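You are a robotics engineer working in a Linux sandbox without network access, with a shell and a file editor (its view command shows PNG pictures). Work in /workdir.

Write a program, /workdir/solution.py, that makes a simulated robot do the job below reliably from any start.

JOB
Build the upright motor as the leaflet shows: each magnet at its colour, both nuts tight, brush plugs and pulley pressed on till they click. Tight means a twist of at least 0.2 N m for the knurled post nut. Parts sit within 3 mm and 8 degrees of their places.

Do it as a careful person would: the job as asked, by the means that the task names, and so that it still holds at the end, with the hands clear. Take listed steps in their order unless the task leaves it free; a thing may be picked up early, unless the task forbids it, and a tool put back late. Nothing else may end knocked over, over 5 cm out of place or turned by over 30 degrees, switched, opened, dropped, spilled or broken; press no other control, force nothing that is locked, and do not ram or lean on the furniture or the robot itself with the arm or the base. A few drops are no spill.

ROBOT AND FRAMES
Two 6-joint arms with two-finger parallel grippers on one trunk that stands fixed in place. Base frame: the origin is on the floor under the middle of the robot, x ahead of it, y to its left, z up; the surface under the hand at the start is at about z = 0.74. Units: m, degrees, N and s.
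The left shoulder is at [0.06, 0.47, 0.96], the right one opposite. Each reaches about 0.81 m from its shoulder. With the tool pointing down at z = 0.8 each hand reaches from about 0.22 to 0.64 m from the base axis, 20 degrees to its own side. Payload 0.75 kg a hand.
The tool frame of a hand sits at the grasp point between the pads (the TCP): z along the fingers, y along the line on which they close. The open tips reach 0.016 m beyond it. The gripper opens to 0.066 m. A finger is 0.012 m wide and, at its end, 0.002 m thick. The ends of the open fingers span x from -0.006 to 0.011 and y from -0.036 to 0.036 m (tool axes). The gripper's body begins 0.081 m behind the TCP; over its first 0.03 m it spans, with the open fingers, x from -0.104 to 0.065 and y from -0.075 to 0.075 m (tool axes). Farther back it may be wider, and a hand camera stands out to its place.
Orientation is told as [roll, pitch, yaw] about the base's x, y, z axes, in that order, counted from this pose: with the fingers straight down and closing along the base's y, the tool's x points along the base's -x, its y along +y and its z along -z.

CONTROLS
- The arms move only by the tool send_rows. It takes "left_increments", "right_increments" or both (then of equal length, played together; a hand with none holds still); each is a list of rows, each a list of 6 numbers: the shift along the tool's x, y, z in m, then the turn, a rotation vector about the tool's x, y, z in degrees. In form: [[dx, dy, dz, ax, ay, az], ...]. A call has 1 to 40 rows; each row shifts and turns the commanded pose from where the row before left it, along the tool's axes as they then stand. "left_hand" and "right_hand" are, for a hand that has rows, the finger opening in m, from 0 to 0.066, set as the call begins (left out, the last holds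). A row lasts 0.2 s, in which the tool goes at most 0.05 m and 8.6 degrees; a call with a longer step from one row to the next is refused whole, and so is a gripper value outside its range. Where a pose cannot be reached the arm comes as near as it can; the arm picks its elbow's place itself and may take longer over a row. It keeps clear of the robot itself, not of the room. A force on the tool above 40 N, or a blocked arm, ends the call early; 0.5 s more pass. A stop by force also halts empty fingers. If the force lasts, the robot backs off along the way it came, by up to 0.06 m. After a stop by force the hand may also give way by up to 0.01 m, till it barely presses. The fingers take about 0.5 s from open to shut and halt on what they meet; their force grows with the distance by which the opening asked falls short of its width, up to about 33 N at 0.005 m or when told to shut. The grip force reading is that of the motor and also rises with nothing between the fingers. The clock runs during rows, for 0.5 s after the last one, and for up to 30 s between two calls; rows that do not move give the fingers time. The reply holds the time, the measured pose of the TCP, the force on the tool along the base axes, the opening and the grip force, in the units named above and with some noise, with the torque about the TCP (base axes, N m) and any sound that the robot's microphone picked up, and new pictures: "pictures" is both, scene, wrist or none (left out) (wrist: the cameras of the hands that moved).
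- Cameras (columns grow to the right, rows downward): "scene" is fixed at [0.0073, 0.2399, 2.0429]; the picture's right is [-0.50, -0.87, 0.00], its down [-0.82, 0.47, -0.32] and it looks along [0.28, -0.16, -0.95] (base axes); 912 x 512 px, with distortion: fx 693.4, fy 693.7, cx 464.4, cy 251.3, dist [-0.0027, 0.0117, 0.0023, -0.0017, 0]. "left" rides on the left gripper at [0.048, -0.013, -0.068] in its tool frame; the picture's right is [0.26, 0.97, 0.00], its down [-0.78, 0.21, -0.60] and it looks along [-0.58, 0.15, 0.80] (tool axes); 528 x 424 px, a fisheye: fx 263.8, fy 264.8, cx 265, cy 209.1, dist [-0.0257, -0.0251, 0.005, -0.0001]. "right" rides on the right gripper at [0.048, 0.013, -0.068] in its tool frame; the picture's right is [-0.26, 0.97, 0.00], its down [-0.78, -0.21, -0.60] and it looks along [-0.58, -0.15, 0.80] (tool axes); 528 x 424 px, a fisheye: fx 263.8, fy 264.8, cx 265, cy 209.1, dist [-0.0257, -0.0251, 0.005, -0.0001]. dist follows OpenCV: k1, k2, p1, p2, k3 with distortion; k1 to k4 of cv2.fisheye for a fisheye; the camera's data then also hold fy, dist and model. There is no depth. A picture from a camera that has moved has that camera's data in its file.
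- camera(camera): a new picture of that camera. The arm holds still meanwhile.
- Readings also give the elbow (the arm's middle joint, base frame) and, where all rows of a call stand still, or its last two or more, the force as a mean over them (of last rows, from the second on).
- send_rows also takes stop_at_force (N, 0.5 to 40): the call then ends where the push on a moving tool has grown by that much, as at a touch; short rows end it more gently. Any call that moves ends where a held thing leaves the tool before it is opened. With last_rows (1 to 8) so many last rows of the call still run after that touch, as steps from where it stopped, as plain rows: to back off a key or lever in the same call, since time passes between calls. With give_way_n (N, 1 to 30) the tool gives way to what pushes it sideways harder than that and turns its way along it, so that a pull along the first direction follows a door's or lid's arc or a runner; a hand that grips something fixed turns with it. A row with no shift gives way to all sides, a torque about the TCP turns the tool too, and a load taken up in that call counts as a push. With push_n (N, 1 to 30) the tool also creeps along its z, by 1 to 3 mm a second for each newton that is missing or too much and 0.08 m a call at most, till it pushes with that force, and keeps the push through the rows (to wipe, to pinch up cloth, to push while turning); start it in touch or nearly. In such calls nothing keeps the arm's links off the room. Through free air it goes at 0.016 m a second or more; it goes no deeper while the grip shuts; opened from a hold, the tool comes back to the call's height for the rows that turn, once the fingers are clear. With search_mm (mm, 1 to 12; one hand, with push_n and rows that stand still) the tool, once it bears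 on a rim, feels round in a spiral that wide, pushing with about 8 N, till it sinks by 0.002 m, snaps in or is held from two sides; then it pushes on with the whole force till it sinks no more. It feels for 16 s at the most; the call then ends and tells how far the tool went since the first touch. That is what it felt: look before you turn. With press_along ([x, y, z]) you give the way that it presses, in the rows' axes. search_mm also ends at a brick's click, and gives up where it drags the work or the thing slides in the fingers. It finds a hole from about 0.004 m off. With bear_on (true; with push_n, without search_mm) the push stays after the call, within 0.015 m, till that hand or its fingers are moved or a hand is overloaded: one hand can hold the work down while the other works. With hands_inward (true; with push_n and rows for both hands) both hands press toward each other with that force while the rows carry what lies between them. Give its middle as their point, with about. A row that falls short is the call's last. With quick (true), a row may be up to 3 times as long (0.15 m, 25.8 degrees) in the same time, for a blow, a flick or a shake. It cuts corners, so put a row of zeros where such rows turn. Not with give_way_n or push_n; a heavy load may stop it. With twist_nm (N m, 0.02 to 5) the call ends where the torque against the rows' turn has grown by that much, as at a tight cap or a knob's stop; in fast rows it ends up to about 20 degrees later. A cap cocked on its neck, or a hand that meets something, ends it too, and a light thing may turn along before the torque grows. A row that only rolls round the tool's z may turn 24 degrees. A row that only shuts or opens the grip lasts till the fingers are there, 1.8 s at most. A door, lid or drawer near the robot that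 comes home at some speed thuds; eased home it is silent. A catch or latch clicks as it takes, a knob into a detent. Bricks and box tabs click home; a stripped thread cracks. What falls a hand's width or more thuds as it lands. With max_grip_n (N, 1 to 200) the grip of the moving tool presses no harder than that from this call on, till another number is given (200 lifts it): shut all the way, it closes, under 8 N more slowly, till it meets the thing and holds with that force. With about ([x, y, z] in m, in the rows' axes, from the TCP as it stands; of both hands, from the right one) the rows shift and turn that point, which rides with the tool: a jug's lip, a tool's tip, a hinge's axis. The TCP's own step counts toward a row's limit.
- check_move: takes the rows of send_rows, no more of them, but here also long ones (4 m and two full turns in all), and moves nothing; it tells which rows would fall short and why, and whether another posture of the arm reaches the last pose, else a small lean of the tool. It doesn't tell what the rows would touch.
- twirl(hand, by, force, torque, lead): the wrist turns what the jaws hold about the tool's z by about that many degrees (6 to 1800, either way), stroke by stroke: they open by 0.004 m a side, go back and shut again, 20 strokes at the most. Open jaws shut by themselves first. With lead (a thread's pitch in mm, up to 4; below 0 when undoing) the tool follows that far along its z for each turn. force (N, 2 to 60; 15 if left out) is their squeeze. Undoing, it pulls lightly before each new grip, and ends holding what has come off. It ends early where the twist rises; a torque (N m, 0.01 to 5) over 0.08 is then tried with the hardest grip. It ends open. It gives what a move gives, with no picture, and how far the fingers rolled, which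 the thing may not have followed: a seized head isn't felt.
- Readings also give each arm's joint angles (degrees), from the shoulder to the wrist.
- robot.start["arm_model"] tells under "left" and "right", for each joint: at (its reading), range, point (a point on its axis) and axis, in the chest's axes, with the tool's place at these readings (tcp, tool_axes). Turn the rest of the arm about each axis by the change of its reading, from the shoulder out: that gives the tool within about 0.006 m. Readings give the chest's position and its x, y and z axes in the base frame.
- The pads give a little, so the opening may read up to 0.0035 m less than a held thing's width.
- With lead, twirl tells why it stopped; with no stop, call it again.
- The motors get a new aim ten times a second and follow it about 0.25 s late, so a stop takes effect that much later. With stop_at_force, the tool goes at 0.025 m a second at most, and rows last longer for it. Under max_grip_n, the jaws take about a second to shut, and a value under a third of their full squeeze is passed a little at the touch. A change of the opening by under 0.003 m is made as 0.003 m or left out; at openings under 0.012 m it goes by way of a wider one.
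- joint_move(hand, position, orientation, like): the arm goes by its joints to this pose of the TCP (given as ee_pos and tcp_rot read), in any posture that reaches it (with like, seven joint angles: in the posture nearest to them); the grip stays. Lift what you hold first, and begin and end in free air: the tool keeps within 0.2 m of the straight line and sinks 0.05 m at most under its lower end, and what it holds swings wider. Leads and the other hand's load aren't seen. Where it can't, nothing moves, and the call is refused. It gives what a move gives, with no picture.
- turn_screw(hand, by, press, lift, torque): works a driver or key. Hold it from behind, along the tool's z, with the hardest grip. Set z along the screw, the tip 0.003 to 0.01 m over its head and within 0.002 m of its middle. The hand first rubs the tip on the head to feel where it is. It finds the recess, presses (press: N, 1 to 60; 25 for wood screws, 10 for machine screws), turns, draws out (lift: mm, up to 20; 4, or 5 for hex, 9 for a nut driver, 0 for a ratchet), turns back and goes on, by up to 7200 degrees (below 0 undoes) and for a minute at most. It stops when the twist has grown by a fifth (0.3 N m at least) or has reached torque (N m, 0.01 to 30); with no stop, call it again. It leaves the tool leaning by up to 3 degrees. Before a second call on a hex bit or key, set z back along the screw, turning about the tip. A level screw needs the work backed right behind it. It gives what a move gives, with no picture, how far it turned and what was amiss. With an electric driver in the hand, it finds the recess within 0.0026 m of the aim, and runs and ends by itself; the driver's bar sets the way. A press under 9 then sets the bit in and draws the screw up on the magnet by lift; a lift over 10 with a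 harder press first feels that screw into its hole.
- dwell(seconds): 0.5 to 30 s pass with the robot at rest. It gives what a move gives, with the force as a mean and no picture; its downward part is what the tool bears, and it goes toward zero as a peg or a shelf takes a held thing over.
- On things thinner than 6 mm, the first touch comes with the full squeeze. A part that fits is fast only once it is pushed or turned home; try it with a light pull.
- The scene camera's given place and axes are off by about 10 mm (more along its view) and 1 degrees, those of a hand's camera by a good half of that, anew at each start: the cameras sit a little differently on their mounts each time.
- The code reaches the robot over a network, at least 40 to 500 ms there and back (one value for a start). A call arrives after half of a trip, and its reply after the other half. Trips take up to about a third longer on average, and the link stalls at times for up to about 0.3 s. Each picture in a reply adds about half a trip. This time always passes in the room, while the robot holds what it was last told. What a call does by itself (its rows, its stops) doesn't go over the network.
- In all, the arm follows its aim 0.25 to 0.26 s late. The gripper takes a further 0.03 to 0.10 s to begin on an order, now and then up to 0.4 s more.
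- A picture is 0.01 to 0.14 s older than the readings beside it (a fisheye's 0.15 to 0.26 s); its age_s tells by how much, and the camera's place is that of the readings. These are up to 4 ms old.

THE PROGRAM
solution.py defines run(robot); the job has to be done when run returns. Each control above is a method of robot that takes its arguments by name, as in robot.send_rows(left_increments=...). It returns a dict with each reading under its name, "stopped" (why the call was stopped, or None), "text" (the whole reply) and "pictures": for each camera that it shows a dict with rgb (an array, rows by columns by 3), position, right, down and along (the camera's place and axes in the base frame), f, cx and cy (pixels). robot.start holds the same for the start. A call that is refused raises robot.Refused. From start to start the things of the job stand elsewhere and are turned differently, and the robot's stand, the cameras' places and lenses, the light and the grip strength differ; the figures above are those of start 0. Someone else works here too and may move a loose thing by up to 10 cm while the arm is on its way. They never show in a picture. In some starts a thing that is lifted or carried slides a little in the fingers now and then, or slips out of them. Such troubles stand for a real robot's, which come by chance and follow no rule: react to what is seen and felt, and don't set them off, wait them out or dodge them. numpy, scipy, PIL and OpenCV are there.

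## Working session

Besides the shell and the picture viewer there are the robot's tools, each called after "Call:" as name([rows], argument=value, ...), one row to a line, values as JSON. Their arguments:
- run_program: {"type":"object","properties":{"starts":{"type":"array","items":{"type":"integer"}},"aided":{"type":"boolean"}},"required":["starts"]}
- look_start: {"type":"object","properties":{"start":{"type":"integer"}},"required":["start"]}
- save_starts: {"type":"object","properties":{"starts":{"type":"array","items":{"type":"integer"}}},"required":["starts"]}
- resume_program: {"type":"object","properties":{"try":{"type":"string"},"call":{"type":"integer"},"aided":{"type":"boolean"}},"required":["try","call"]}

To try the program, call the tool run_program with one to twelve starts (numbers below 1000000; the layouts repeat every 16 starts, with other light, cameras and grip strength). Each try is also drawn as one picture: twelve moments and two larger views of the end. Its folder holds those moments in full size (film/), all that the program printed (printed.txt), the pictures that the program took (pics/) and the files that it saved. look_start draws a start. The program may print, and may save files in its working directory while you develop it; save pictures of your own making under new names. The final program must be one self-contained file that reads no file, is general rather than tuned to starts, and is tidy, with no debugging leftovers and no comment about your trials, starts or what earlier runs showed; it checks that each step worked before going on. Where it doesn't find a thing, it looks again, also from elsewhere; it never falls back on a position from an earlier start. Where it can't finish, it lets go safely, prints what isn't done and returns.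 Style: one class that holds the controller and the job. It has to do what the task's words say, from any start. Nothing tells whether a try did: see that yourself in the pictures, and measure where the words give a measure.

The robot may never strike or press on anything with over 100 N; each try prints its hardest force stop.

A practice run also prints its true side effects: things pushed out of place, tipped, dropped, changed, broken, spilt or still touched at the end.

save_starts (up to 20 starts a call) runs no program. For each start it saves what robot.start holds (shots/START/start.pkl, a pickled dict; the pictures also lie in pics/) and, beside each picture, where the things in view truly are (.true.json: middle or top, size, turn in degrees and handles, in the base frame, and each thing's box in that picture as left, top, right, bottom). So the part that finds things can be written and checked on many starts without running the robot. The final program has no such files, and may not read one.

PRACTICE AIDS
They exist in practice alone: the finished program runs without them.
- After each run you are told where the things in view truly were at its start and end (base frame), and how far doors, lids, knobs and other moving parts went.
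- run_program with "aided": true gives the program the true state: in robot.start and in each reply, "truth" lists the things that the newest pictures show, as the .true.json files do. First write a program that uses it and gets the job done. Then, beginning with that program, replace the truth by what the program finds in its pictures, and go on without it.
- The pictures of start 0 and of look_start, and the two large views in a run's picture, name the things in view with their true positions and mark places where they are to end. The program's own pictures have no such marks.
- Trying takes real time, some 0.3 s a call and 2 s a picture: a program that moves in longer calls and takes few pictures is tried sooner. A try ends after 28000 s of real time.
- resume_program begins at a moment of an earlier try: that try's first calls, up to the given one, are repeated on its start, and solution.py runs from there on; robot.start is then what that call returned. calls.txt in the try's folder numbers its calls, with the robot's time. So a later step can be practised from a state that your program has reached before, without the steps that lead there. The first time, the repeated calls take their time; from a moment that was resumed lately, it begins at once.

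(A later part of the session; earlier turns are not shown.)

View /workdir/v/a.png

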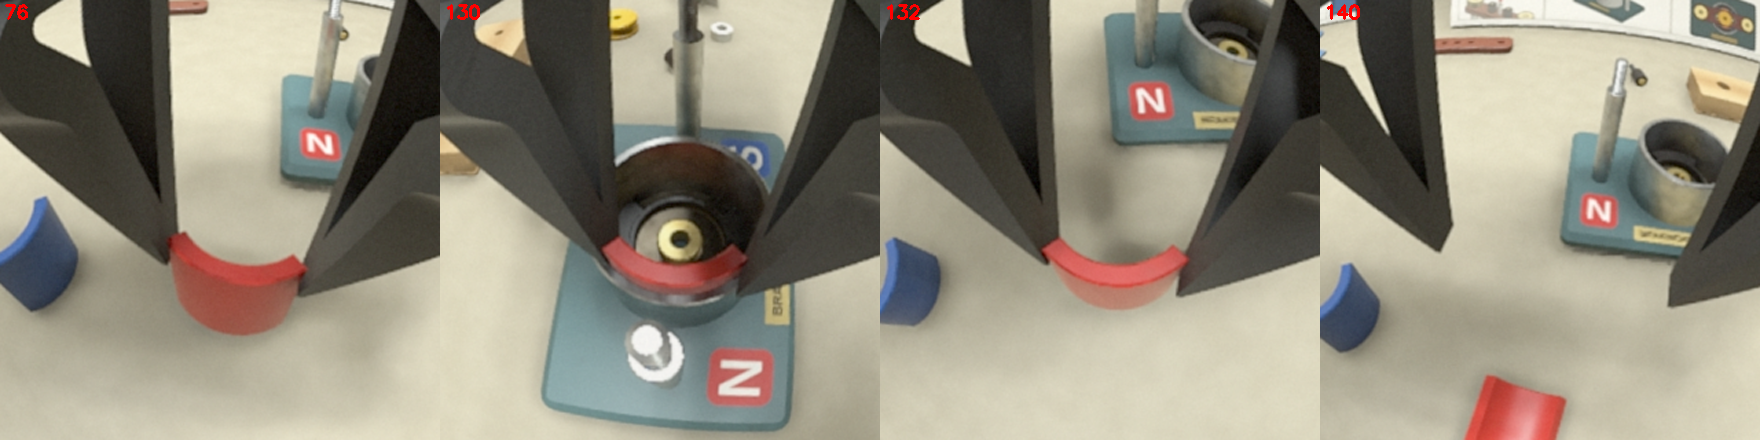

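```bash
cd /workdir && wc -l src/*.py && cat build && cat dev/wrapper.py
```

```text
  104 src/a_geometry.py
  175 src/b_shapes.py
  241 src/c_vision.py
  157 src/d_parts.py
  367 src/e_control.py
  219 src/f_seeing.py
  288 src/g_handling.py
 1551 total
#!/bin/bash
cd /workdir; cat src/[a-z]_*.py > dev/motor.py
import sys, traceback
sys.path.insert(0, '/workdir/dev')
from rig import Logged, instrument
import motor


def run(robot):
    R = Logged(robot)
    try:
        b = motor.MotorBuilder(R)
        instrument(b, R)
        b.build()
        print('time', R.log[-1]['r']['time_s'], 'calls', len(R.log))
    except Exception:
        traceback.print_exc(file=sys.stdout)
    finally:
        R.save()
```

```bash
cd /workdir && cat src/a_geometry.py src/b_shapes.py
```

```text
"""Builds the upright motor. Lengths are in mm and angles in degrees; poses are 4 x 4 matrices."""
from functools import cache
from itertools import product
from types import SimpleNamespace as Record

import cv2
import numpy as np
from scipy.optimize import least_squares
from scipy.spatial import ConvexHull, Delaunay, KDTree
from scipy.spatial.transform import Rotation

# ------------------------------------------------------------------ poses and arm kinematics

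HANDS = {'left': 1, 'right': -1}
UPPER_ARM, ELBOW_BEND = np.hypot(300, 60), np.degrees(np.arctan2(60, 300))
FOREARM, WRIST_TO_TCP = 300.0, 199.7
POINTING_DOWN = np.diag([-1.0, 1, -1, 1])


def shift(x=0.0, y=0.0, z=0.0):
    pose = np.eye(4)
    pose[:3, 3] = x, y, z
    return pose


def turn(axis, angle):
    i, j = {'x': (1, 2), 'y': (2, 0), 'z': (0, 1)}[axis]
    pose = np.eye(4)
    pose[i, i] = pose[j, j] = np.cos(np.radians(angle))
    pose[j, i] = np.sin(np.radians(angle))
    pose[i, j] = -pose[j, i]
    return pose


def from_six(six):
    """Pose from a shift and a rotation vector."""
    pose = shift(*six[:3])
    pose[:3, :3] = cv2.Rodrigues(np.radians(np.asarray(six[3:], float)))[0]
    return pose


def to_six(pose):
    return np.r_[pose[:3, 3], Rotation.from_matrix(pose[:3, :3]).as_rotvec(degrees=True)]


def invert(pose):
    result = np.eye(4)
    result[:3, :3] = pose[:3, :3].T
    result[:3, 3] = -pose[:3, 3] @ pose[:3, :3]
    return result


def apply(pose, points):
    return np.asarray(points, float) @ pose[:3, :3].T + pose[:3, 3]


def blend(a, b, share):
    """The pose that lies a share of the straight way from a to b."""
    return a @ from_six(share * to_six(invert(a) @ b))


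def length(vectors):
    return np.linalg.norm(vectors, axis=-1)


def heading(vector):
    return np.degrees(np.arctan2(vector[1], vector[0]))


def wrap(angle):
    return (angle + 180) % 360 - 180


def tilt(pose):
    return np.degrees(np.arccos(np.clip(pose[2, 2], -1, 1)))


def lattice(spans, steps):
    axes = [np.arange(-(span // step), span // step + 1) * step for span, step in zip(spans, steps)]
    return np.stack([a.ravel() for a in np.meshgrid(*axes, indexing='ij')], 1)


def forward(shoulder, q):
    """Tool pose for the joint angles waist, shoulder, elbow, forearm roll, wrist pitch, wrist roll."""
    return (shift(*shoulder) @ turn('z', q[0]) @ turn('y', q[1]) @ shift(60, 0, 300) @ turn('y', q[2] - 90)
            @ shift(FOREARM) @ turn('x', q[3]) @ turn('y', q[4]) @ turn('x', q[5]) @ shift(WRIST_TO_TCP)
            @ turn('y', 90))


def joints(shoulder, tool):
    """Joint angles for one tool pose or an array of them; out of reach the elbow comes out straight."""
    wrist = tool[..., :3, 3] - WRIST_TO_TCP * tool[..., :3, 2] - shoulder
    waist = np.arctan2(wrist[..., 1], wrist[..., 0])
    bend = np.arccos(np.clip((length(wrist) ** 2 - UPPER_ARM ** 2 - FOREARM ** 2) / (2 * UPPER_ARM * FOREARM), -1, 1))
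    rise = (np.arctan2(wrist[..., 2], length(wrist[..., :2]))
            + np.arctan2(FOREARM * np.sin(bend), UPPER_ARM + FOREARM * np.cos(bend)))
    c, s, cd, sd = np.cos(waist), np.sin(waist), np.cos(bend - rise), np.sin(bend - rise)
    forearm = np.stack([np.stack(row, -1) for row in ((c * cd, s * cd, -sd), (-s, c, 0 * c), (c * sd, s * sd, cd))], -2)
    w = forearm @ tool[..., :3, :3]
    q = np.degrees(np.stack([waist, np.pi / 2 - rise, bend, np.arctan2(w[..., 1, 2], -w[..., 2, 2]),
                             np.arccos(np.clip(w[..., 0, 2], -1, 1)), np.arctan2(w[..., 0, 1], -w[..., 0, 0])], -1))
    return q + [0, -ELBOW_BEND, ELBOW_BEND, 0, 0, 0]


# ------------------------------------------------------------------ shapes
# A body is a list of solids. Edges are rows of point, tangent and weight.

def arc_edge(at, radius, z, step, start=0, end=360):
    count = max(int(np.radians(end - start) * round(radius) / step), 3 if end - start < 360 else 14)
    a = np.radians(start + (end - start) * (np.arange(count) + 0.5) / count)
    return np.c_[at[0] + radius * np.cos(a), at[1] + radius * np.sin(a), z + 0 * a, -np.sin(a), np.cos(a), 0 * a]


def line_edge(a, b, step):
    a, way = np.array(a, float), np.subtract(b, a)
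    count = max(int(round(length(way)) / step), 1)
    return np.c_[a + np.outer((np.arange(count) + 0.5) / count, way), np.tile(way / (length(way) + 1e-9), (count, 1))]


def polar(radius, angle):
    return radius * np.array([np.cos(np.radians(angle)), np.sin(np.radians(angle))])


def prism(radius, low, high, at=(0, 0), half=None, bore=0, holes=(), arc=None, edges='top bottom sides',
          step=1.5, weight=1.0):
    """An upright cylinder, tube or piece of a tube; with half, a box whose corners have that radius."""
    at = np.array(at, float)
    core = np.zeros(2) if half is None else np.subtract(half, radius)
    start, end = arc or (0, 360)
    if half is None:
        corners = [(at, start, end)]
    else:
        corners = [(at + core * np.sign(polar(1, a + 45)), a, a + 90) for a in (0, 90, 180, 270)]

    def rim(z, with_holes):
        parts = [arc_edge(centre, radius, z, step, a, b) for centre, a, b in corners if radius > 1]
        if half is not None:
            parts += [line_edge([*(corners[i - 1][0] + polar(radius, a)), z], [*(centre + polar(radius, a)), z], step)
                      for i, (centre, a, _) in enumerate(corners)]
        if bore and (with_holes or bore > 10):
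            parts.append(arc_edge(at, bore, z, step, start, end))
        parts += [line_edge([*(at + polar(bore, a)), z], [*(at + polar(radius, a)), z], step) for a in arc or ()]
        return parts + [arc_edge((x, y), r, z, 1.2) for x, y, r in holes if with_holes]

    lines = [np.zeros((0, 6))]
    lines += rim(high, True) if 'top' in edges else []
    lines += rim(low, 'hole' in edges) if 'bottom' in edges else []
    if 'sides' in edges:
        lines += [line_edge([*(at + polar(r, a)), low], [*(at + polar(r, a)), high], step)
                  for a in arc or () for r in (bore, radius)]
    lines = np.vstack(lines)
    skin = np.vstack(rim(0, False))[::max(round(2.5 / step), 1), :3]
    skin = np.vstack([skin + [0, 0, z] for z in np.linspace(low, high, int((high - low) / 4) + 2)])
    solid = Record(planes=None, radius=radius, low=low, high=high, at=at, core=core, bore=bore, holes=holes, arc=arc,
                   corners=corners if 'sides' in edges else [], step=step, weight=weight,
                   lines=np.c_[lines, np.full(len(lines), weight)])
    lid = lattice(core + radius, (5, 5))
    lid = lid[within(solid, lid, 0)] + at
    solid.skin = np.vstack([skin, np.c_[lid, np.full(len(lid), high)]])
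    return solid


def convex(vertices, lines=()):
    lines = np.vstack([np.zeros((0, 6)), *lines])
    return Record(planes=np.unique(ConvexHull(vertices).equations.round(6), axis=0), skin=np.array(vertices, float),
                  corners=[], lines=np.c_[lines, np.ones(len(lines))])


def within(solid, points, pad):
    """Which points, given from a prism's axis, lie in its cross-section."""
    inside = length(np.maximum(np.abs(points) - solid.core, 0)) < solid.radius + pad
    if solid.bore:
        inside &= length(points) > solid.bore - pad
    for x, y, r in solid.holes:
        inside &= length(points + solid.at - (x, y)) > r - pad
    if solid.arc:
        off = wrap(np.degrees(np.arctan2(points[..., 1], points[..., 0])) - sum(solid.arc) / 2)
        inside &= np.abs(off) < (solid.arc[1] - solid.arc[0]) / 2 + np.degrees(pad / solid.radius)
    return inside


def outline(body, eye):
    """A body's edges, with the outlines that its round sides have from the eye."""
    found = []
    for solid in body:
        found.append(solid.lines)
        for centre, start, end in solid.corners:
            way = eye[:2] - centre
            if length(way) > 1.05 * solid.radius:
                for side in (1, -1):
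                    angle = heading(way) + side * np.degrees(np.arccos(solid.radius / length(way)))
                    if (angle - start) % 360 <= end - start:
                        point = centre + polar(solid.radius, angle)
                        line = line_edge([*point, solid.low], [*point, solid.high], solid.step)
                        found.append(np.c_[line, np.full(len(line), solid.weight)])
    return np.vstack(found)


def hidden(body, points, eye, pad=-0.15):
    """Which points have a solid of the body between them and the eye."""
    result = np.zeros(len(points), bool)
    way = eye - points
    rise, run = np.where(np.abs(way[:, 2]) < 1e-6, 1e-6, way[:, 2]), length(way[:, :2]) ** 2 + 1e-9
    for solid in body:
        if solid.planes is not None:
            rate = way @ solid.planes[:, :3].T
            t = (pad - points @ solid.planes[:, :3].T - solid.planes[:, 3]) / np.where(np.abs(rate) < 1e-9, 1e-9, rate)
            result |= np.where(rate < 0, t, 0).max(1).clip(0) < np.where(rate >= 0, t, 1).min(1).clip(None, 1)
        elif solid.high - solid.low > 0.35:
            origin = points[:, :2] - solid.at
            b = (origin * way[:, :2]).sum(1)
            square = b * b - run * (length(origin) ** 2 - (length(solid.core) + solid.radius + pad) ** 2)
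            root = np.sqrt(np.maximum(square, 0))
            low, high = (solid.low - pad - points[:, 2]) / rise, (solid.high + pad - points[:, 2]) / rise
            enter = np.maximum(np.maximum((-b - root) / run, np.minimum(low, high)), 0)
            leave = np.minimum(np.minimum((-b + root) / run, np.maximum(low, high)), 1)
            i = np.flatnonzero((square > 0) & (leave > enter) & ~result)
            if len(i):
                t = enter[i, None] + (leave - enter)[i, None] * np.linspace(0.01, 0.99, 14)
                result[i] = within(solid, origin[i, None] + t[..., None] * way[i, None, :2], pad).any(1)
    return result


def skin_of(body):
    return np.vstack([solid.skin for solid in body])


def finger(side):
    """One finger, with its inner face at y = 0."""
    def mirrored(points):
        return np.array(points, float) * [1, side, 1]

    a, b, c, d, e = mirrored([(-1.53, -0.06, 16), (8.13, -0.06, 16), (8.13, 2.22, 16), (-23.55, 6.09, -44),
                              (16.12, 19.55, -24)])
    lines = [line_edge(a + (b - a) * 0.12, b + (a - b) * 0.12, 0.85), line_edge(a + (d - a) * 0.02, d, 1.55),
             line_edge(c + (e - c) * 0.03, e, 1.4)]
    blade = [(x, y, 16) for x in (-1.53, 8.13) for y in (-0.06, 2.22)]
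    blade += [(x, y, -64) for x in (-30.9, 24.1) for y in (8.1, 36.9)]
    root = [(x, y, z) for x, z in ((17.5, -36), (25.5, -41), (31.5, -46), (33.5, -56), (31.5, -70), (0, -80),
                                   (-34.5, -80), (-28.5, -58)) for y in (7, 9 - z / 2)]
    return [convex(mirrored(blade), lines), convex(mirrored(root))]


FINGERS = {side: finger(side) for side in (1, -1)}


def fingers(opening):
    body = []
    for side, solids in FINGERS.items():
        offset = np.array([0, side * opening / 2, 0])
        for solid in solids:
            planes = solid.planes.copy()
            planes[:, 3] -= planes[:, :3] @ offset
            body.append(Record(planes=planes, skin=solid.skin + offset, corners=[],
                               lines=solid.lines + [*offset, 0, 0, 0, 0]))
    return body


HOUSING = [convex([(x, side * y, z) for x, y, z in corners for side in (1, -1)]) for corners in (
    [(side * x, y, z) for side in (1, -1) for x, y in ((23, 75), (34, 20)) for z in (-75, -95)],
    [(-20, 15, -100), (-103, 23, -93), (-113, 23, -120), (-70, 23, -140), (-20, 15, -135)],
    [(30, 25, -72), (52, 25, -65), (64, 25, -76), (60, 25, -90), (30, 25, -90)],
    [(x, 32, z) for x in (-30, 30) for z in (-95, -230)])]
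HOUSING_CORNERS = skin_of(HOUSING)

PLATE_TOP, POST_Y, POST_TOP, STUD_TOP = 14.0, 46.0, 74.5, 92.0
FOOT_FACE = [prism(7, 5, 10, half=(45.1, 65.1), step=3, weight=0.4),
             prism(0, 14, 14.1, at=(-37.05, 0), half=(4.7, 26.2), edges='top', step=2),
             prism(25.1, 14, 14.4, edges='top'),
             *[prism(5.9, 14, 14.1, at=(-25.05, y), half=(10.9, 10.9), edges='top', step=2) for y in (45.4, -45.4)]]
FOOT = [*FOOT_FACE,
        prism(7, 9, 13.9, half=(42, 62), edges='', step=3),
        prism(7.6, 14.4, 23.5, bore=3.2, edges='top sides'),
        prism(19, 14.4, 22.6, bore=16.45, edges='top', weight=0.5),
        *[prism(24.4, 14.4, 22.6, bore=19, arc=(a - 38, a + 38), edges='top', weight=0.5) for a in (0, 180)],
        *[prism(4.84, 14, POST_TOP, at=(0, y), step=2) for y in (POST_Y, -POST_Y)],
        *[prism(2.96, POST_TOP, 90.8, at=(0, y), edges='top sides') for y in (POST_Y, -POST_Y)]]
```

```bash
cd /workdir && cat src/c_vision.py src/d_parts.py
```

```text
# ------------------------------------------------------------------ vision

CELL, MARGIN = 1.5, 48


def make_view(picture):
    """A hand camera's picture, with its pose and the (body, pose) pairs that stand in front of it."""
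    smooth = cv2.GaussianBlur(picture['rgb'].astype(np.float32), (0, 0), 0.6)
    return Record(lens=picture, smooth=smooth, camera=np.eye(4), obstacles=[], maps={})


def project(view, points):
    lens, p = view.lens, apply(invert(view.camera), points)
    k, off_axis = lens['dist'], length(p[..., :2]) + 1e-12
    angle = np.minimum(np.arctan2(off_axis, p[..., 2]), 1.3)
    a = angle * angle
    scale = angle * (1 + a * (k[0] + a * (k[1] + a * (k[2] + a * k[3])))) / off_axis
    return np.stack([lens['f'] * p[..., 0] * scale + lens['cx'], lens['fy'] * p[..., 1] * scale + lens['cy']], -1)


def in_picture(view, pixels, margin=4):
    rows, columns = view.smooth.shape[:2]
    u, v = pixels[..., 0], pixels[..., 1]
    return ((u > margin) & (v > margin) & (u < columns - 1 - margin) & (v < rows - 1 - margin)
            & (np.hypot(u - view.lens['cx'], v - view.lens['cy']) < view.lens['f'] - 4 - margin))


def in_sight(view, points, others=(), pad=0.4):
    seen = in_picture(view, project(view, points))
    for body, pose in [*view.obstacles, *others]:
        back = invert(pose)
        seen[seen] = ~hidden(body, apply(back, points[seen]), apply(back, view.camera[:3, 3]), pad)
    return seen


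def colours_at(view, pixels):
    grid = pixels.reshape(len(pixels), -1, 2).astype(np.float32)
    found = cv2.remap(view.smooth, grid[..., 0], grid[..., 1], cv2.INTER_LINEAR, borderMode=cv2.BORDER_REPLICATE)
    return found.reshape(*pixels.shape[:-1], 3)


def visible_edges(view, body, pose, others=()):
    """Points on the edges in sight, their pixels, their normals in the picture and their weights."""
    eye = apply(invert(pose), view.camera[:3, 3])
    edges = outline(body, eye)
    edges = edges[~hidden(body, edges[:, :3], eye)]
    edges = edges[in_sight(view, apply(pose, edges[:, :3]), others)]
    points = apply(pose, edges[:, :3])
    pixels = project(view, points)
    along = (project(view, points + 0.05 * edges[:, 3:6] @ pose[:3, :3].T) - pixels) / 0.05
    scale = length(along) + 1e-9
    return points, pixels, along[:, ::-1] * [1, -1] / scale[:, None], edges[:, 6] * np.minimum(scale / 1.5, 1)


def nearest_edges(view, pixels, normals, reach):
    """Distance along each normal to the best edge in the picture, and that edge's strength."""
    steps = np.arange(-reach - 1.5, reach + 1.51, 0.5)
    across = pixels[:, None] + steps[None, :, None] * normals[:, None]
    profile = sum(colours_at(view, across + k * (normals[:, ::-1] * [-1, 1])[:, None]) for k in (-1, 0, 1)) / 3
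    slope, steps = length(profile[:, 4:] - profile[:, :-4]) / 2, steps[2:-2]
    middle = slope[:, 1:-1]
    peak = (middle >= slope[:, :-2]) & (middle > slope[:, 2:]) & (middle > 3)
    merit = np.where(peak, np.minimum(middle, 30) ** 0.7 * np.exp(-0.5 * (steps[1:-1] / (0.7 * reach)) ** 2), 0)
    i, k = np.arange(len(pixels)), merit.argmax(1) + 1
    a, b, c = slope[i, k - 1], slope[i, k], slope[i, k + 1]
    distance = steps[k] + np.clip(0.25 * (a - c) / np.minimum(a - 2 * b + c, -1e-6), -0.25, 0.25)
    return distance, np.where(merit.max(1) > 0, b, 0)


def edge_maps(view, blur):
    """Edge strength in eight directions, blurred by so many pixels."""
    if not view.maps:
        gx, gy = (cv2.Sobel(view.smooth, cv2.CV_32F, *order, scale=1 / 8) for order in ((1, 0), (0, 1)))
        xx, yy, xy = (gx * gx).sum(2), (gy * gy).sum(2), (gx * gy).sum(2)
        strength = np.sqrt(xx + yy)
        strength = np.clip((strength - 1.5) / (strength + 6), 0, 1)
        view.maps[0] = [(strength * (np.maximum(((xx - yy) * c + 2 * xy * s) / (xx + yy + 1e-6), 0) ** 2 - 0.2))
                        for c, s in (polar(1, 45 * k).astype(np.float32) for k in range(8))]
    if blur not in view.maps:
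        view.maps[blur] = np.stack([cv2.GaussianBlur(m, (0, 0), blur) for m in view.maps[0]])
    return view.maps[blur]


def search(views, body, poses, shifts, blur, others=(), samples=100):
    """Each of the poses under the shift that matches the pictures best, the best match first."""
    matches = []
    for pose in poses:
        total, count = np.zeros(len(shifts)), 0
        for view in views:
            found = visible_edges(view, body, pose, others)
            if len(found[0]) > 5:
                stride = -(-len(found[0]) // samples)
                points, _, normals, weights = (a[::stride] for a in found)
                way = np.round(np.arctan2(normals[:, 1], normals[:, 0]) * 8 / np.pi).astype(int) % 8
                pixels = project(view, points + shifts[:, None])
                inside = in_picture(view, pixels)
                u, v = np.moveaxis(np.where(inside[..., None], pixels + 0.5, 0).astype(int), -1, 0)
                total += (edge_maps(view, blur)[way, v, u] * inside) @ weights * stride
                count += weights.sum() * stride
        matches.append((total.max() / (count + 5), shift(*shifts[total.argmax()]) @ pose))
    return [pose for _, pose in sorted(matches, key=lambda match: -match[0])]


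def fit(views, body, pose, spread, others=(), frame=None, prior=None, reaches=(4, 3, 2, 2)):
    """Fits a body's edges to the pictures. Spread is how far it may lie from the prior, along and about the frame.

    The result tells the pose, the share of the edges that were found there, and the weight of those in sight.
    """
    prior = pose if prior is None else prior
    frame = prior if frame is None else frame
    back, stiffness = invert(frame), 1 / np.square(spread, dtype=float)
    state = to_six(back @ pose @ invert(prior) @ frame)
    result = Record(pose=pose, support=0.0, seen=0.0)
    for reach in reaches:
        rows = [np.zeros((0, 9))]
        for view in views:
            points, pixels, normals, weights = visible_edges(view, body, result.pose, others)
            if len(points):
                gain = np.stack([((project(view, points + 0.05 * axis) - pixels) * normals).sum(1) / 0.05
                                 for axis in frame[:3, :3].T], 1)
                rows.append(np.c_[gain, np.radians(np.cross(apply(back, points) - state[:3], gain)),
                                  np.transpose(nearest_edges(view, pixels, normals, reach)), weights])
        rows = np.vstack(rows)
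        if len(rows) < 6:
            return Record(pose=result.pose, support=0.0, seen=0.0)
        gain, (distance, strength, weights) = rows[:, :6], rows[:, 6:].T
        step = np.zeros(6)
        for scale in reach / np.arange(1, 5):
            trust = weights * np.minimum(strength, 16) / 16 / (1 + ((distance - gain @ step) / scale) ** 2)
            step = np.linalg.solve(gain.T @ (gain * trust[:, None]) + np.diag(stiffness),
                                   gain.T @ (trust * distance) - stiffness * state)
        state = to_six(shift(*(state[:3] + step[:3])) @ from_six([0, 0, 0, *step[3:]]) @ from_six([0, 0, 0, *state[3:]]))
        matched = (strength > 4) * np.exp(-((distance - gain @ step) / 1.1) ** 4)
        result = Record(pose=frame @ from_six(state) @ back @ prior, support=weights @ matched / weights.sum(),
                        seen=weights.sum())
    return result


def best_fit(views, body, poses, spread, others=(), **options):
    return max((fit(views, body, pose, spread, others, **options) for pose in poses),
               key=lambda found: found.support * found.seen / (found.seen + 10))


def table_map(view, corner, size, cell, height):
    """The picture laid onto a level plane: log colours by cell, and which cells are in sight."""
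    x, y = np.meshgrid(*(corner[i] + cell * np.arange(size[i]) for i in (0, 1)), indexing='ij')
    points = np.stack([x, y, np.full(x.shape, height)], -1)
    coarse = points[1::3, 1::3]
    seen = in_sight(view, coarse.reshape(-1, 3), pad=1.5).reshape(coarse.shape[:2]).astype(np.float32)
    return np.log(colours_at(view, project(view, points)) + 6), cv2.resize(seen, x.shape[::-1]) > 0.99


def edge_plan(views, corner, size, height):
    """The pictures' edges laid onto a level plane and averaged, as complex numbers with twice their direction."""
    total, count = 0, 0.3
    for view in views:
        image, seen = table_map(view, corner, size, CELL, height)
        slopes = cv2.Sobel(image, cv2.CV_32F, 0, 1, scale=1 / 8) + 1j * cv2.Sobel(image, cv2.CV_32F, 1, 0, scale=1 / 8)
        edges, eye = (slopes ** 2).sum(-1), view.camera[:3, 3] - [*corner, height]
        squares = np.add.outer(*((CELL * np.arange(size[i]) - eye[i]) ** 2 for i in (0, 1))) + eye[2] ** 2
        weight = (seen * (250 ** 2 / squares) ** 2).astype(np.float32)
        total, count = total + weight * edges / (np.abs(edges) + 0.1 ** 2), count + weight
    return np.pad(total / count, MARGIN)


def match_on_plan(plan_at, body, pose):
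    """How well a body's edges, seen from above, match the plans when it is shifted to each of their cells."""
    eye = apply(invert(pose), [0, 0, 1e4])
    edges = outline(body, eye)
    edges = edges[~hidden(body, edges[:, :3], eye)]
    ways = edges[:, 3:6] @ pose[:2, :3].T @ [1, 1j]
    level = np.flatnonzero(np.abs(ways) > 0.7)
    level, total = level[::len(level) // 60 + 1], 0
    for (x, y, z), way in zip(apply(pose, edges[level, :3]), ways[level]):
        plan, (i, j) = plan_at(2 * round(z / 2)), np.round([x / CELL, y / CELL]).astype(int) + MARGIN
        total = total - (plan[i:i - 2 * MARGIN, j:j - 2 * MARGIN] * np.complex64(way.conjugate() ** 2)).real
    return total / len(level)


def tint(view, body, pose, others=()):
    """A body's colour against the table around it, in logs; None where too little of it is in sight."""
    skin, eye = skin_of(body), apply(invert(pose), view.camera[:3, 3])
    middle = skin.mean(0)
    points = apply(pose, skin + (middle - skin) / length(middle - skin)[:, None] * 0.9)
    points = points[in_sight(view, points, others) & ~hidden(body, skin, eye)]
    around = apply(pose, middle) * [1, 1, 0] + lattice((100, 100, 0), (10, 10, 1)) + [0, 0, apply(pose, skin)[:, 2].min()]
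    around = around[in_sight(view, around, others)]
    if min(len(points), len(around)) > 12:
        return np.subtract(*(np.median(np.log(colours_at(view, project(view, p)) + 6), 0) for p in (points, around)))
    return None


def foot_pattern(yaw, cell):
    """The foot from above, in log colours against the table."""
    span = int(84 / cell)
    x, y, _ = np.moveaxis(apply(turn('z', -yaw), cell * lattice((span, span, 0), (1, 1, 1))), -1, 0)
    pattern = np.ones((len(x), 3))
    pattern[(abs(x) < 45) & (abs(y) < 65)] = 0.4, 0.63, 0.77
    pattern[np.hypot(x, y) < 25] = 0.35
    pattern[np.hypot(x + 25, y - 45) < 12] = 1.1, 0.42, 0.5
    pattern[np.hypot(x + 25, y + 45) < 12] = 0.35, 0.55, 1.3
    pattern[(abs(x + 37) < 5) & (abs(y) < 26)] = 0.95, 0.85, 0.5
    return np.log(pattern).reshape(2 * span + 1, 2 * span + 1, 3)


def spot_foot(view, table):
    """Finds the foot anywhere on the table, in a picture whose pose may be some degrees off."""
    def hue_first(image):
        return (image - 0.7 * image.mean(-1, keepdims=True)).astype(np.float32)

    corner, cell = np.array([120.0, -450.0]), 3.0
    image, seen = table_map(view, corner, (220, 300), cell, table + PLATE_TOP)
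    image[~seen] = np.median(image[seen], 0)
    guesses = []
    for yaw in range(0, 360, 10):
        pattern = hue_first(foot_pattern(yaw, cell))
        match = cv2.matchTemplate(hue_first(image), pattern, cv2.TM_CCOEFF_NORMED)
        at = np.unravel_index(match.argmax(), match.shape)
        guesses.append((match.max(), shift(*(corner + cell * np.add(at, len(pattern) // 2)), table) @ turn('z', yaw)))
    guess = max(guesses, key=lambda found: found[0])[1]
    sight = (guess[:3, 3] - view.camera[:3, 3]) / length(guess[:3, 3] - view.camera[:3, 3])
    shifts = (lattice((7, 7, 0), (1.4, 1.4, 1))[None] + np.outer(np.arange(-24, 25, 6), sight)[:, None]).reshape(-1, 3)
    poses = [guess @ from_six([0, 0, 0, *angles]) for angles in lattice((4, 4, 6), (4, 4, 3))]
    pose = search([view], FOOT, poses, shifts, 1.5, samples=70)[0]
    return refit_foot(view, pose, 5)


def refit_foot(view, pose, doubt, others=()):
    """Fits the foot from a pose that is off by about so many mm."""
    pose = search([view], FOOT, [pose], lattice((doubt,) * 3, (doubt / 5,) * 3), 1.2, others)[0]
    return fit([view], FOOT, pose, [doubt] * 3 + [doubt / 2] * 3, others, reaches=(4, 3, 3, 2, 2))


def locate_camera(picture, nominal, opening):
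    """The camera's true pose on the tool, from where the fingers appear in its picture."""
    view, body = make_view(picture), fingers(opening)
    pose = search([view], body, [invert(nominal)], lattice((18,) * 3, (1.2,) * 3), 2.0, samples=70)[0]
    found = fit([view], body, pose, [10] * 3 + [1.5] * 3, frame=np.eye(4), prior=invert(nominal), reaches=(6, 4, 3, 2, 2))
    return invert(found.pose)


# ------------------------------------------------------------------ the parts
# A part's frame has its origin under its middle and z upward as it sits in the motor.

ALL_ROUND, TWO_WAYS = range(0, 360, 15), (0, 180)
UPRIGHT = np.eye(4)


def on_side(height, middle, way=90):
    return shift(z=height) @ turn('y', way) @ shift(z=-middle)


def upside_down(height):
    return shift(z=height) @ turn('x', 180)


def is_lying(pose):
    return abs(pose[2, 2]) < 0.7


def kind_of(body, colour, width, hold, rests, spins=ALL_ROUND, bearings=(0,), raised=0, spare_holds=(), flips=False,
            sunk=0, proud=0, fastening=None):
    """Describes a kind of part.

    colour: in logs against the table. width, hold, bearings: the span, the point and the directions that the
    fingertips take; on a lying part the point is raised. spare_holds: widths and points that will do to move it about.
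    rests: its poses on the table, the usual one first. spins, flips: the turns that change nothing.
    sunk: its height when it stands in the parts block. proud: how far it stands above its seat until it is fastened.
    """
    skin = skin_of(body)
    return Record(body=body, skin=skin, colour=colour, width=width, hold=np.array(hold, float), rests=rests, spins=spins,
                  bearings=bearings, raised=raised, spare_holds=spare_holds, flips=flips, sunk=sunk, proud=proud,
                  fastening=fastening, middle=(skin.min(0) + skin.max(0)) / 2)


def magnet(colour):
    return kind_of([prism(25.4, 0, 39, bore=19.8, arc=(-47.5, 47.5))], colour, 37.4, (17.2, 0, 30.5),
                   [shift(-19.5), on_side(25.4, 19.5), on_side(-13.4, 19.5, -90)], (0,), TWO_WAYS, flips=True)


RING = kind_of([prism(29, 0, 32, bore=26.4, step=2)], (-0.46, -0.46, -0.47), 58, (0, 0, 16), [UPRIGHT, on_side(29, 16)],
               flips=True)
RED_MAGNET, BLUE_MAGNET = magnet((-0.35, -0.95, -1.0)), magnet((-0.9, -0.74, -0.37))
ARMATURE = kind_of([prism(2, 0, 12.8, edges='sides'), prism(17.8, 12.8, 41.3), prism(18, 44.1, 51.2),
                    prism(4.4, 51.2, 51.7, edges='top'), prism(2.9, 51.2, 85, edges='top sides', step=1),
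                    prism(1.9, 85, 96.5, edges='sides', step=1), prism(1.05, 96.5, 98, edges='top')],
                   (-0.4, -0.55, -0.62), 36, (0, 0, 42.5), [UPRIGHT, on_side(18, 45)], sunk=9.2)
COLLAR = kind_of([prism(7.4, 0, 7.8, bore=3.55, step=1)], (0.13, 0.18, 0.29), 15, (0, 0, 1.7), [UPRIGHT, on_side(7.4, 3.9)],
                 flips=True)
BRIDGE = kind_of([prism(8, 0, 8, half=(58, 14), step=2,
                        holes=[(0, 0, 3.5), (14.5, 0, 3), (-14.5, 0, 3), (POST_Y, 0, 3.6), (-POST_Y, 0, 3.6)])],
                 (-0.36, -0.72, -0.77), 28, (0, 0, 1.7), [UPRIGHT], TWO_WAYS,
                 spare_holds=[(28, (45, 0, 1.7)), (28, (-45, 0, 1.7))])
NUT = kind_of([prism(6, 0, 3.2, edges=''), prism(12.1, 3.2, 13, bore=3.15, step=1)], (0.1, 0.11, 0), 24.2, (0, 0, 3.8),
              [UPRIGHT, on_side(12.1, 8), upside_down(13)], proud=5.5, fastening='screw')
PLUG = kind_of([prism(1.3, 0, 2, edges='bottom', step=1), prism(2.55, 2, 17.2, edges='sides', step=1),
                prism(6.4, 17.2, 30.3, step=1), prism(3.15, 30.3, 31, edges='top', step=1)],
               (-0.87, -0.88, -0.87), 13, (0, 0, 20), [on_side(6.4, 15.5), upside_down(31)], raised=5,
               spare_holds=[(5.1, (0, 0, 9))], sunk=5.3, proud=1.3, fastening='press')
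PULLEY = kind_of([prism(14.1, 0.4, 2.4, edges='bottom sides', step=1.2), prism(11, 2.4, 9.6, edges=''),
                  prism(14.1, 9.6, 11.3, edges='bottom sides', step=1.2), prism(13.5, 11.3, 12, bore=2.7, edges='top', step=1.2)],
                 (0.14, 0.04, -0.6), 28, (0, 0, 1.7), [UPRIGHT, on_side(14.1, 6)], flips=True, proud=1, fastening='press')
BLOCK = kind_of([prism(0, 0, 22, half=(25, 62), step=3, holes=[(0, 33, 5.5), (0, -13.5, 3.2), (0, -46, 3.2)])],
                (0.01, -0.1, -0.28), 50, (0, 0, 11), [UPRIGHT], (0,))

FINGERTIP = np.array([3.3, 0, 16])
KEY_TOP, BRIDGE_TOP, SHOULDER, SHAFT_TOP = 22.6, 83.0, 99.5, 112.5

# The leaflet's steps: name, kind, seat on the foot, and the mouths on the way down as height, play and the part
# that they belong to, if not to the foot.
STEPS = (
    ('ring', RING, shift(z=13.8), [(KEY_TOP, 1.3, None)]),
    ('red magnet', RED_MAGNET, shift(z=16.4) @ turn('z', 90), [(45.8, 1.5, 'ring'), (KEY_TOP, 1.0, None)]),
    ('blue magnet', BLUE_MAGNET, shift(z=16.4) @ turn('z', -90), [(45.8, 1.5, 'ring'), (KEY_TOP, 1.0, None)]),
    ('armature', ARMATURE, shift(z=14.5), [(42.4, 2.0, None), (23, 0.9, None)]),
    ('collar', COLLAR, shift(z=66.3), [(SHAFT_TOP, 2.0, 'armature'), (SHOULDER, 0.9, 'armature')]),
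    ('bridge', BRIDGE, shift(z=75) @ turn('z', 90),
     [(SHAFT_TOP, 2.0, 'armature'), (SHOULDER, 1.5, None), (STUD_TOP, 0.9, None)]),
    ('left nut', NUT, shift(0, POST_Y, BRIDGE_TOP), [(STUD_TOP, 0.9, None)]),
    ('right nut', NUT, shift(0, -POST_Y, BRIDGE_TOP), [(STUD_TOP, 0.9, None)]),
    ('left plug', PLUG, shift(0, 14.5, 66.4), [(BRIDGE_TOP, 0.8, 'bridge')]),
    ('right plug', PLUG, shift(0, -14.5, 66.4), [(BRIDGE_TOP, 0.8, 'bridge')]),
    ('pulley', PULLEY, shift(z=SHOULDER), [(SHAFT_TOP, 1.0, 'armature')]))


def turns_freely(kind, pose):
    return kind.spins is ALL_ROUND and not is_lying(pose)


def lines_up(kind, seat, pose, lenience=1.0):
    """Whether a pose lies straight over a seat."""
    off = to_six(invert(seat) @ pose)
    spin = 0 if kind.spins is ALL_ROUND else off[5]
    return length(off[:2]) < 2.6 * lenience and np.hypot(length(off[3:5]), spin) < 7 * lenience


def carries_for(kind, toppled):
    """The ways to hold a part: hand, tool pose in the part's frame, width, and whether that will do to put it in.

    A lying part is taken with the fingertips past its widest line.
    """
    holds = [(kind.width, kind.hold + [0, 0, kind.raised * toppled]), *kind.spare_holds]
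    leans = [side * lean for side in (1, -1) for lean in (35, 40, 45, 50, *range(60, 141, 10))] if toppled else range(-40, 41, 5)
    skews = (0,) if kind.spins is ALL_ROUND else (0, 10, -10)
    for hand, lean, bearing, hold, skew in product(HANDS, leans, kind.bearings, holds, skews):
        depth = 2.2 + 2.8 * np.sin(np.radians(lean)) ** 8 if toppled else 0
        grip = (shift(*hold[1]) @ turn('z', bearing) @ turn('x', skew) @ turn('y', -lean) @ POINTING_DOWN
                @ shift(*[0, 0, depth] - FINGERTIP))
        yield Record(hand=hand, grip=grip, width=hold[0], exact=hold is holds[0] and not skew)


def equivalents(kind, poses, skews=(0,)):
    """For each of the poses, all those that look the same and can be gripped as well."""
    lying = is_lying(poses[0])
    spins = np.add.outer(TWO_WAYS, skews).ravel() if lying and kind.spins is ALL_ROUND else kind.spins
    flips = [UPRIGHT, upside_down(2 * kind.middle[2])] if lying and kind.flips else [UPRIGHT]
    return np.array(poses)[:, None] @ np.array([turn('z', spin) @ flip for spin in spins for flip in flips])


def clearance(body, pose, cloud):
    """About how far a body of convex solids stays from a cloud of points."""
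    local = apply(invert(pose), cloud[length(cloud - pose[:3, 3]) < 200])
    return min((local @ solid.planes[:, :3].T + solid.planes[:, 3]).max(1).min(initial=50) for solid in body)


def fit_resting(views, kind, poses, others):
    """Fits a part that rests on the table, starting from each of the poses."""
    frame = shift(*apply(poses[0], kind.middle))
    spread = [2, 2, 0.3, 0.02, 0.02, 0.01 if turns_freely(kind, poses[0]) else 4]
    return best_fit(views, kind.body, poses, spread, others, frame=frame)


def likely_places(plan_at, free, kind, rest):
    """The poses of a resting part, from the plans' corner, at which its edges match best."""
    yaws = (0,) if turns_freely(kind, rest) else range(0, 180 if kind.spins is TWO_WAYS else 360, 6)
    scores, ways = np.zeros(free.shape, np.float32), np.zeros(free.shape)
    for yaw in yaws:
        score = match_on_plan(plan_at, kind.body, turn('z', yaw) @ rest) * free
        ways[score > scores], scores = yaw, np.maximum(scores, score)
    for _ in range(5):
        i, j = np.unravel_index(scores.argmax(), scores.shape)
        cv2.circle(scores, (int(j), int(i)), 8, 0, -1)
        yield shift(CELL * i, CELL * j) @ turn('z', ways[i, j]) @ rest


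def examine(views, kind, pose, others):
    """Fits a resting part in the views that show it best, and rates it by its edges and its colour."""
    def clearness(view):
        return in_sight(view, apply(pose, kind.skin[::5]), others).mean() ** 2 / length(view.camera[:3, 3] - pose[:3, 3])

    views = sorted(views, key=clearness)[-4:]
    found = fit_resting(views, kind, [pose], others)
    tints = [colour for colour in (tint(view, kind.body, found.pose, others) for view in views) if colour is not None]
    off = np.median(tints, 0) - kind.colour if tints else np.full(3, 9.0)
    found.merit = found.support * found.seen / (found.seen + 8) - (length(off - off.mean()) ** 2 + off.mean() ** 2 / 2)
    return found
```

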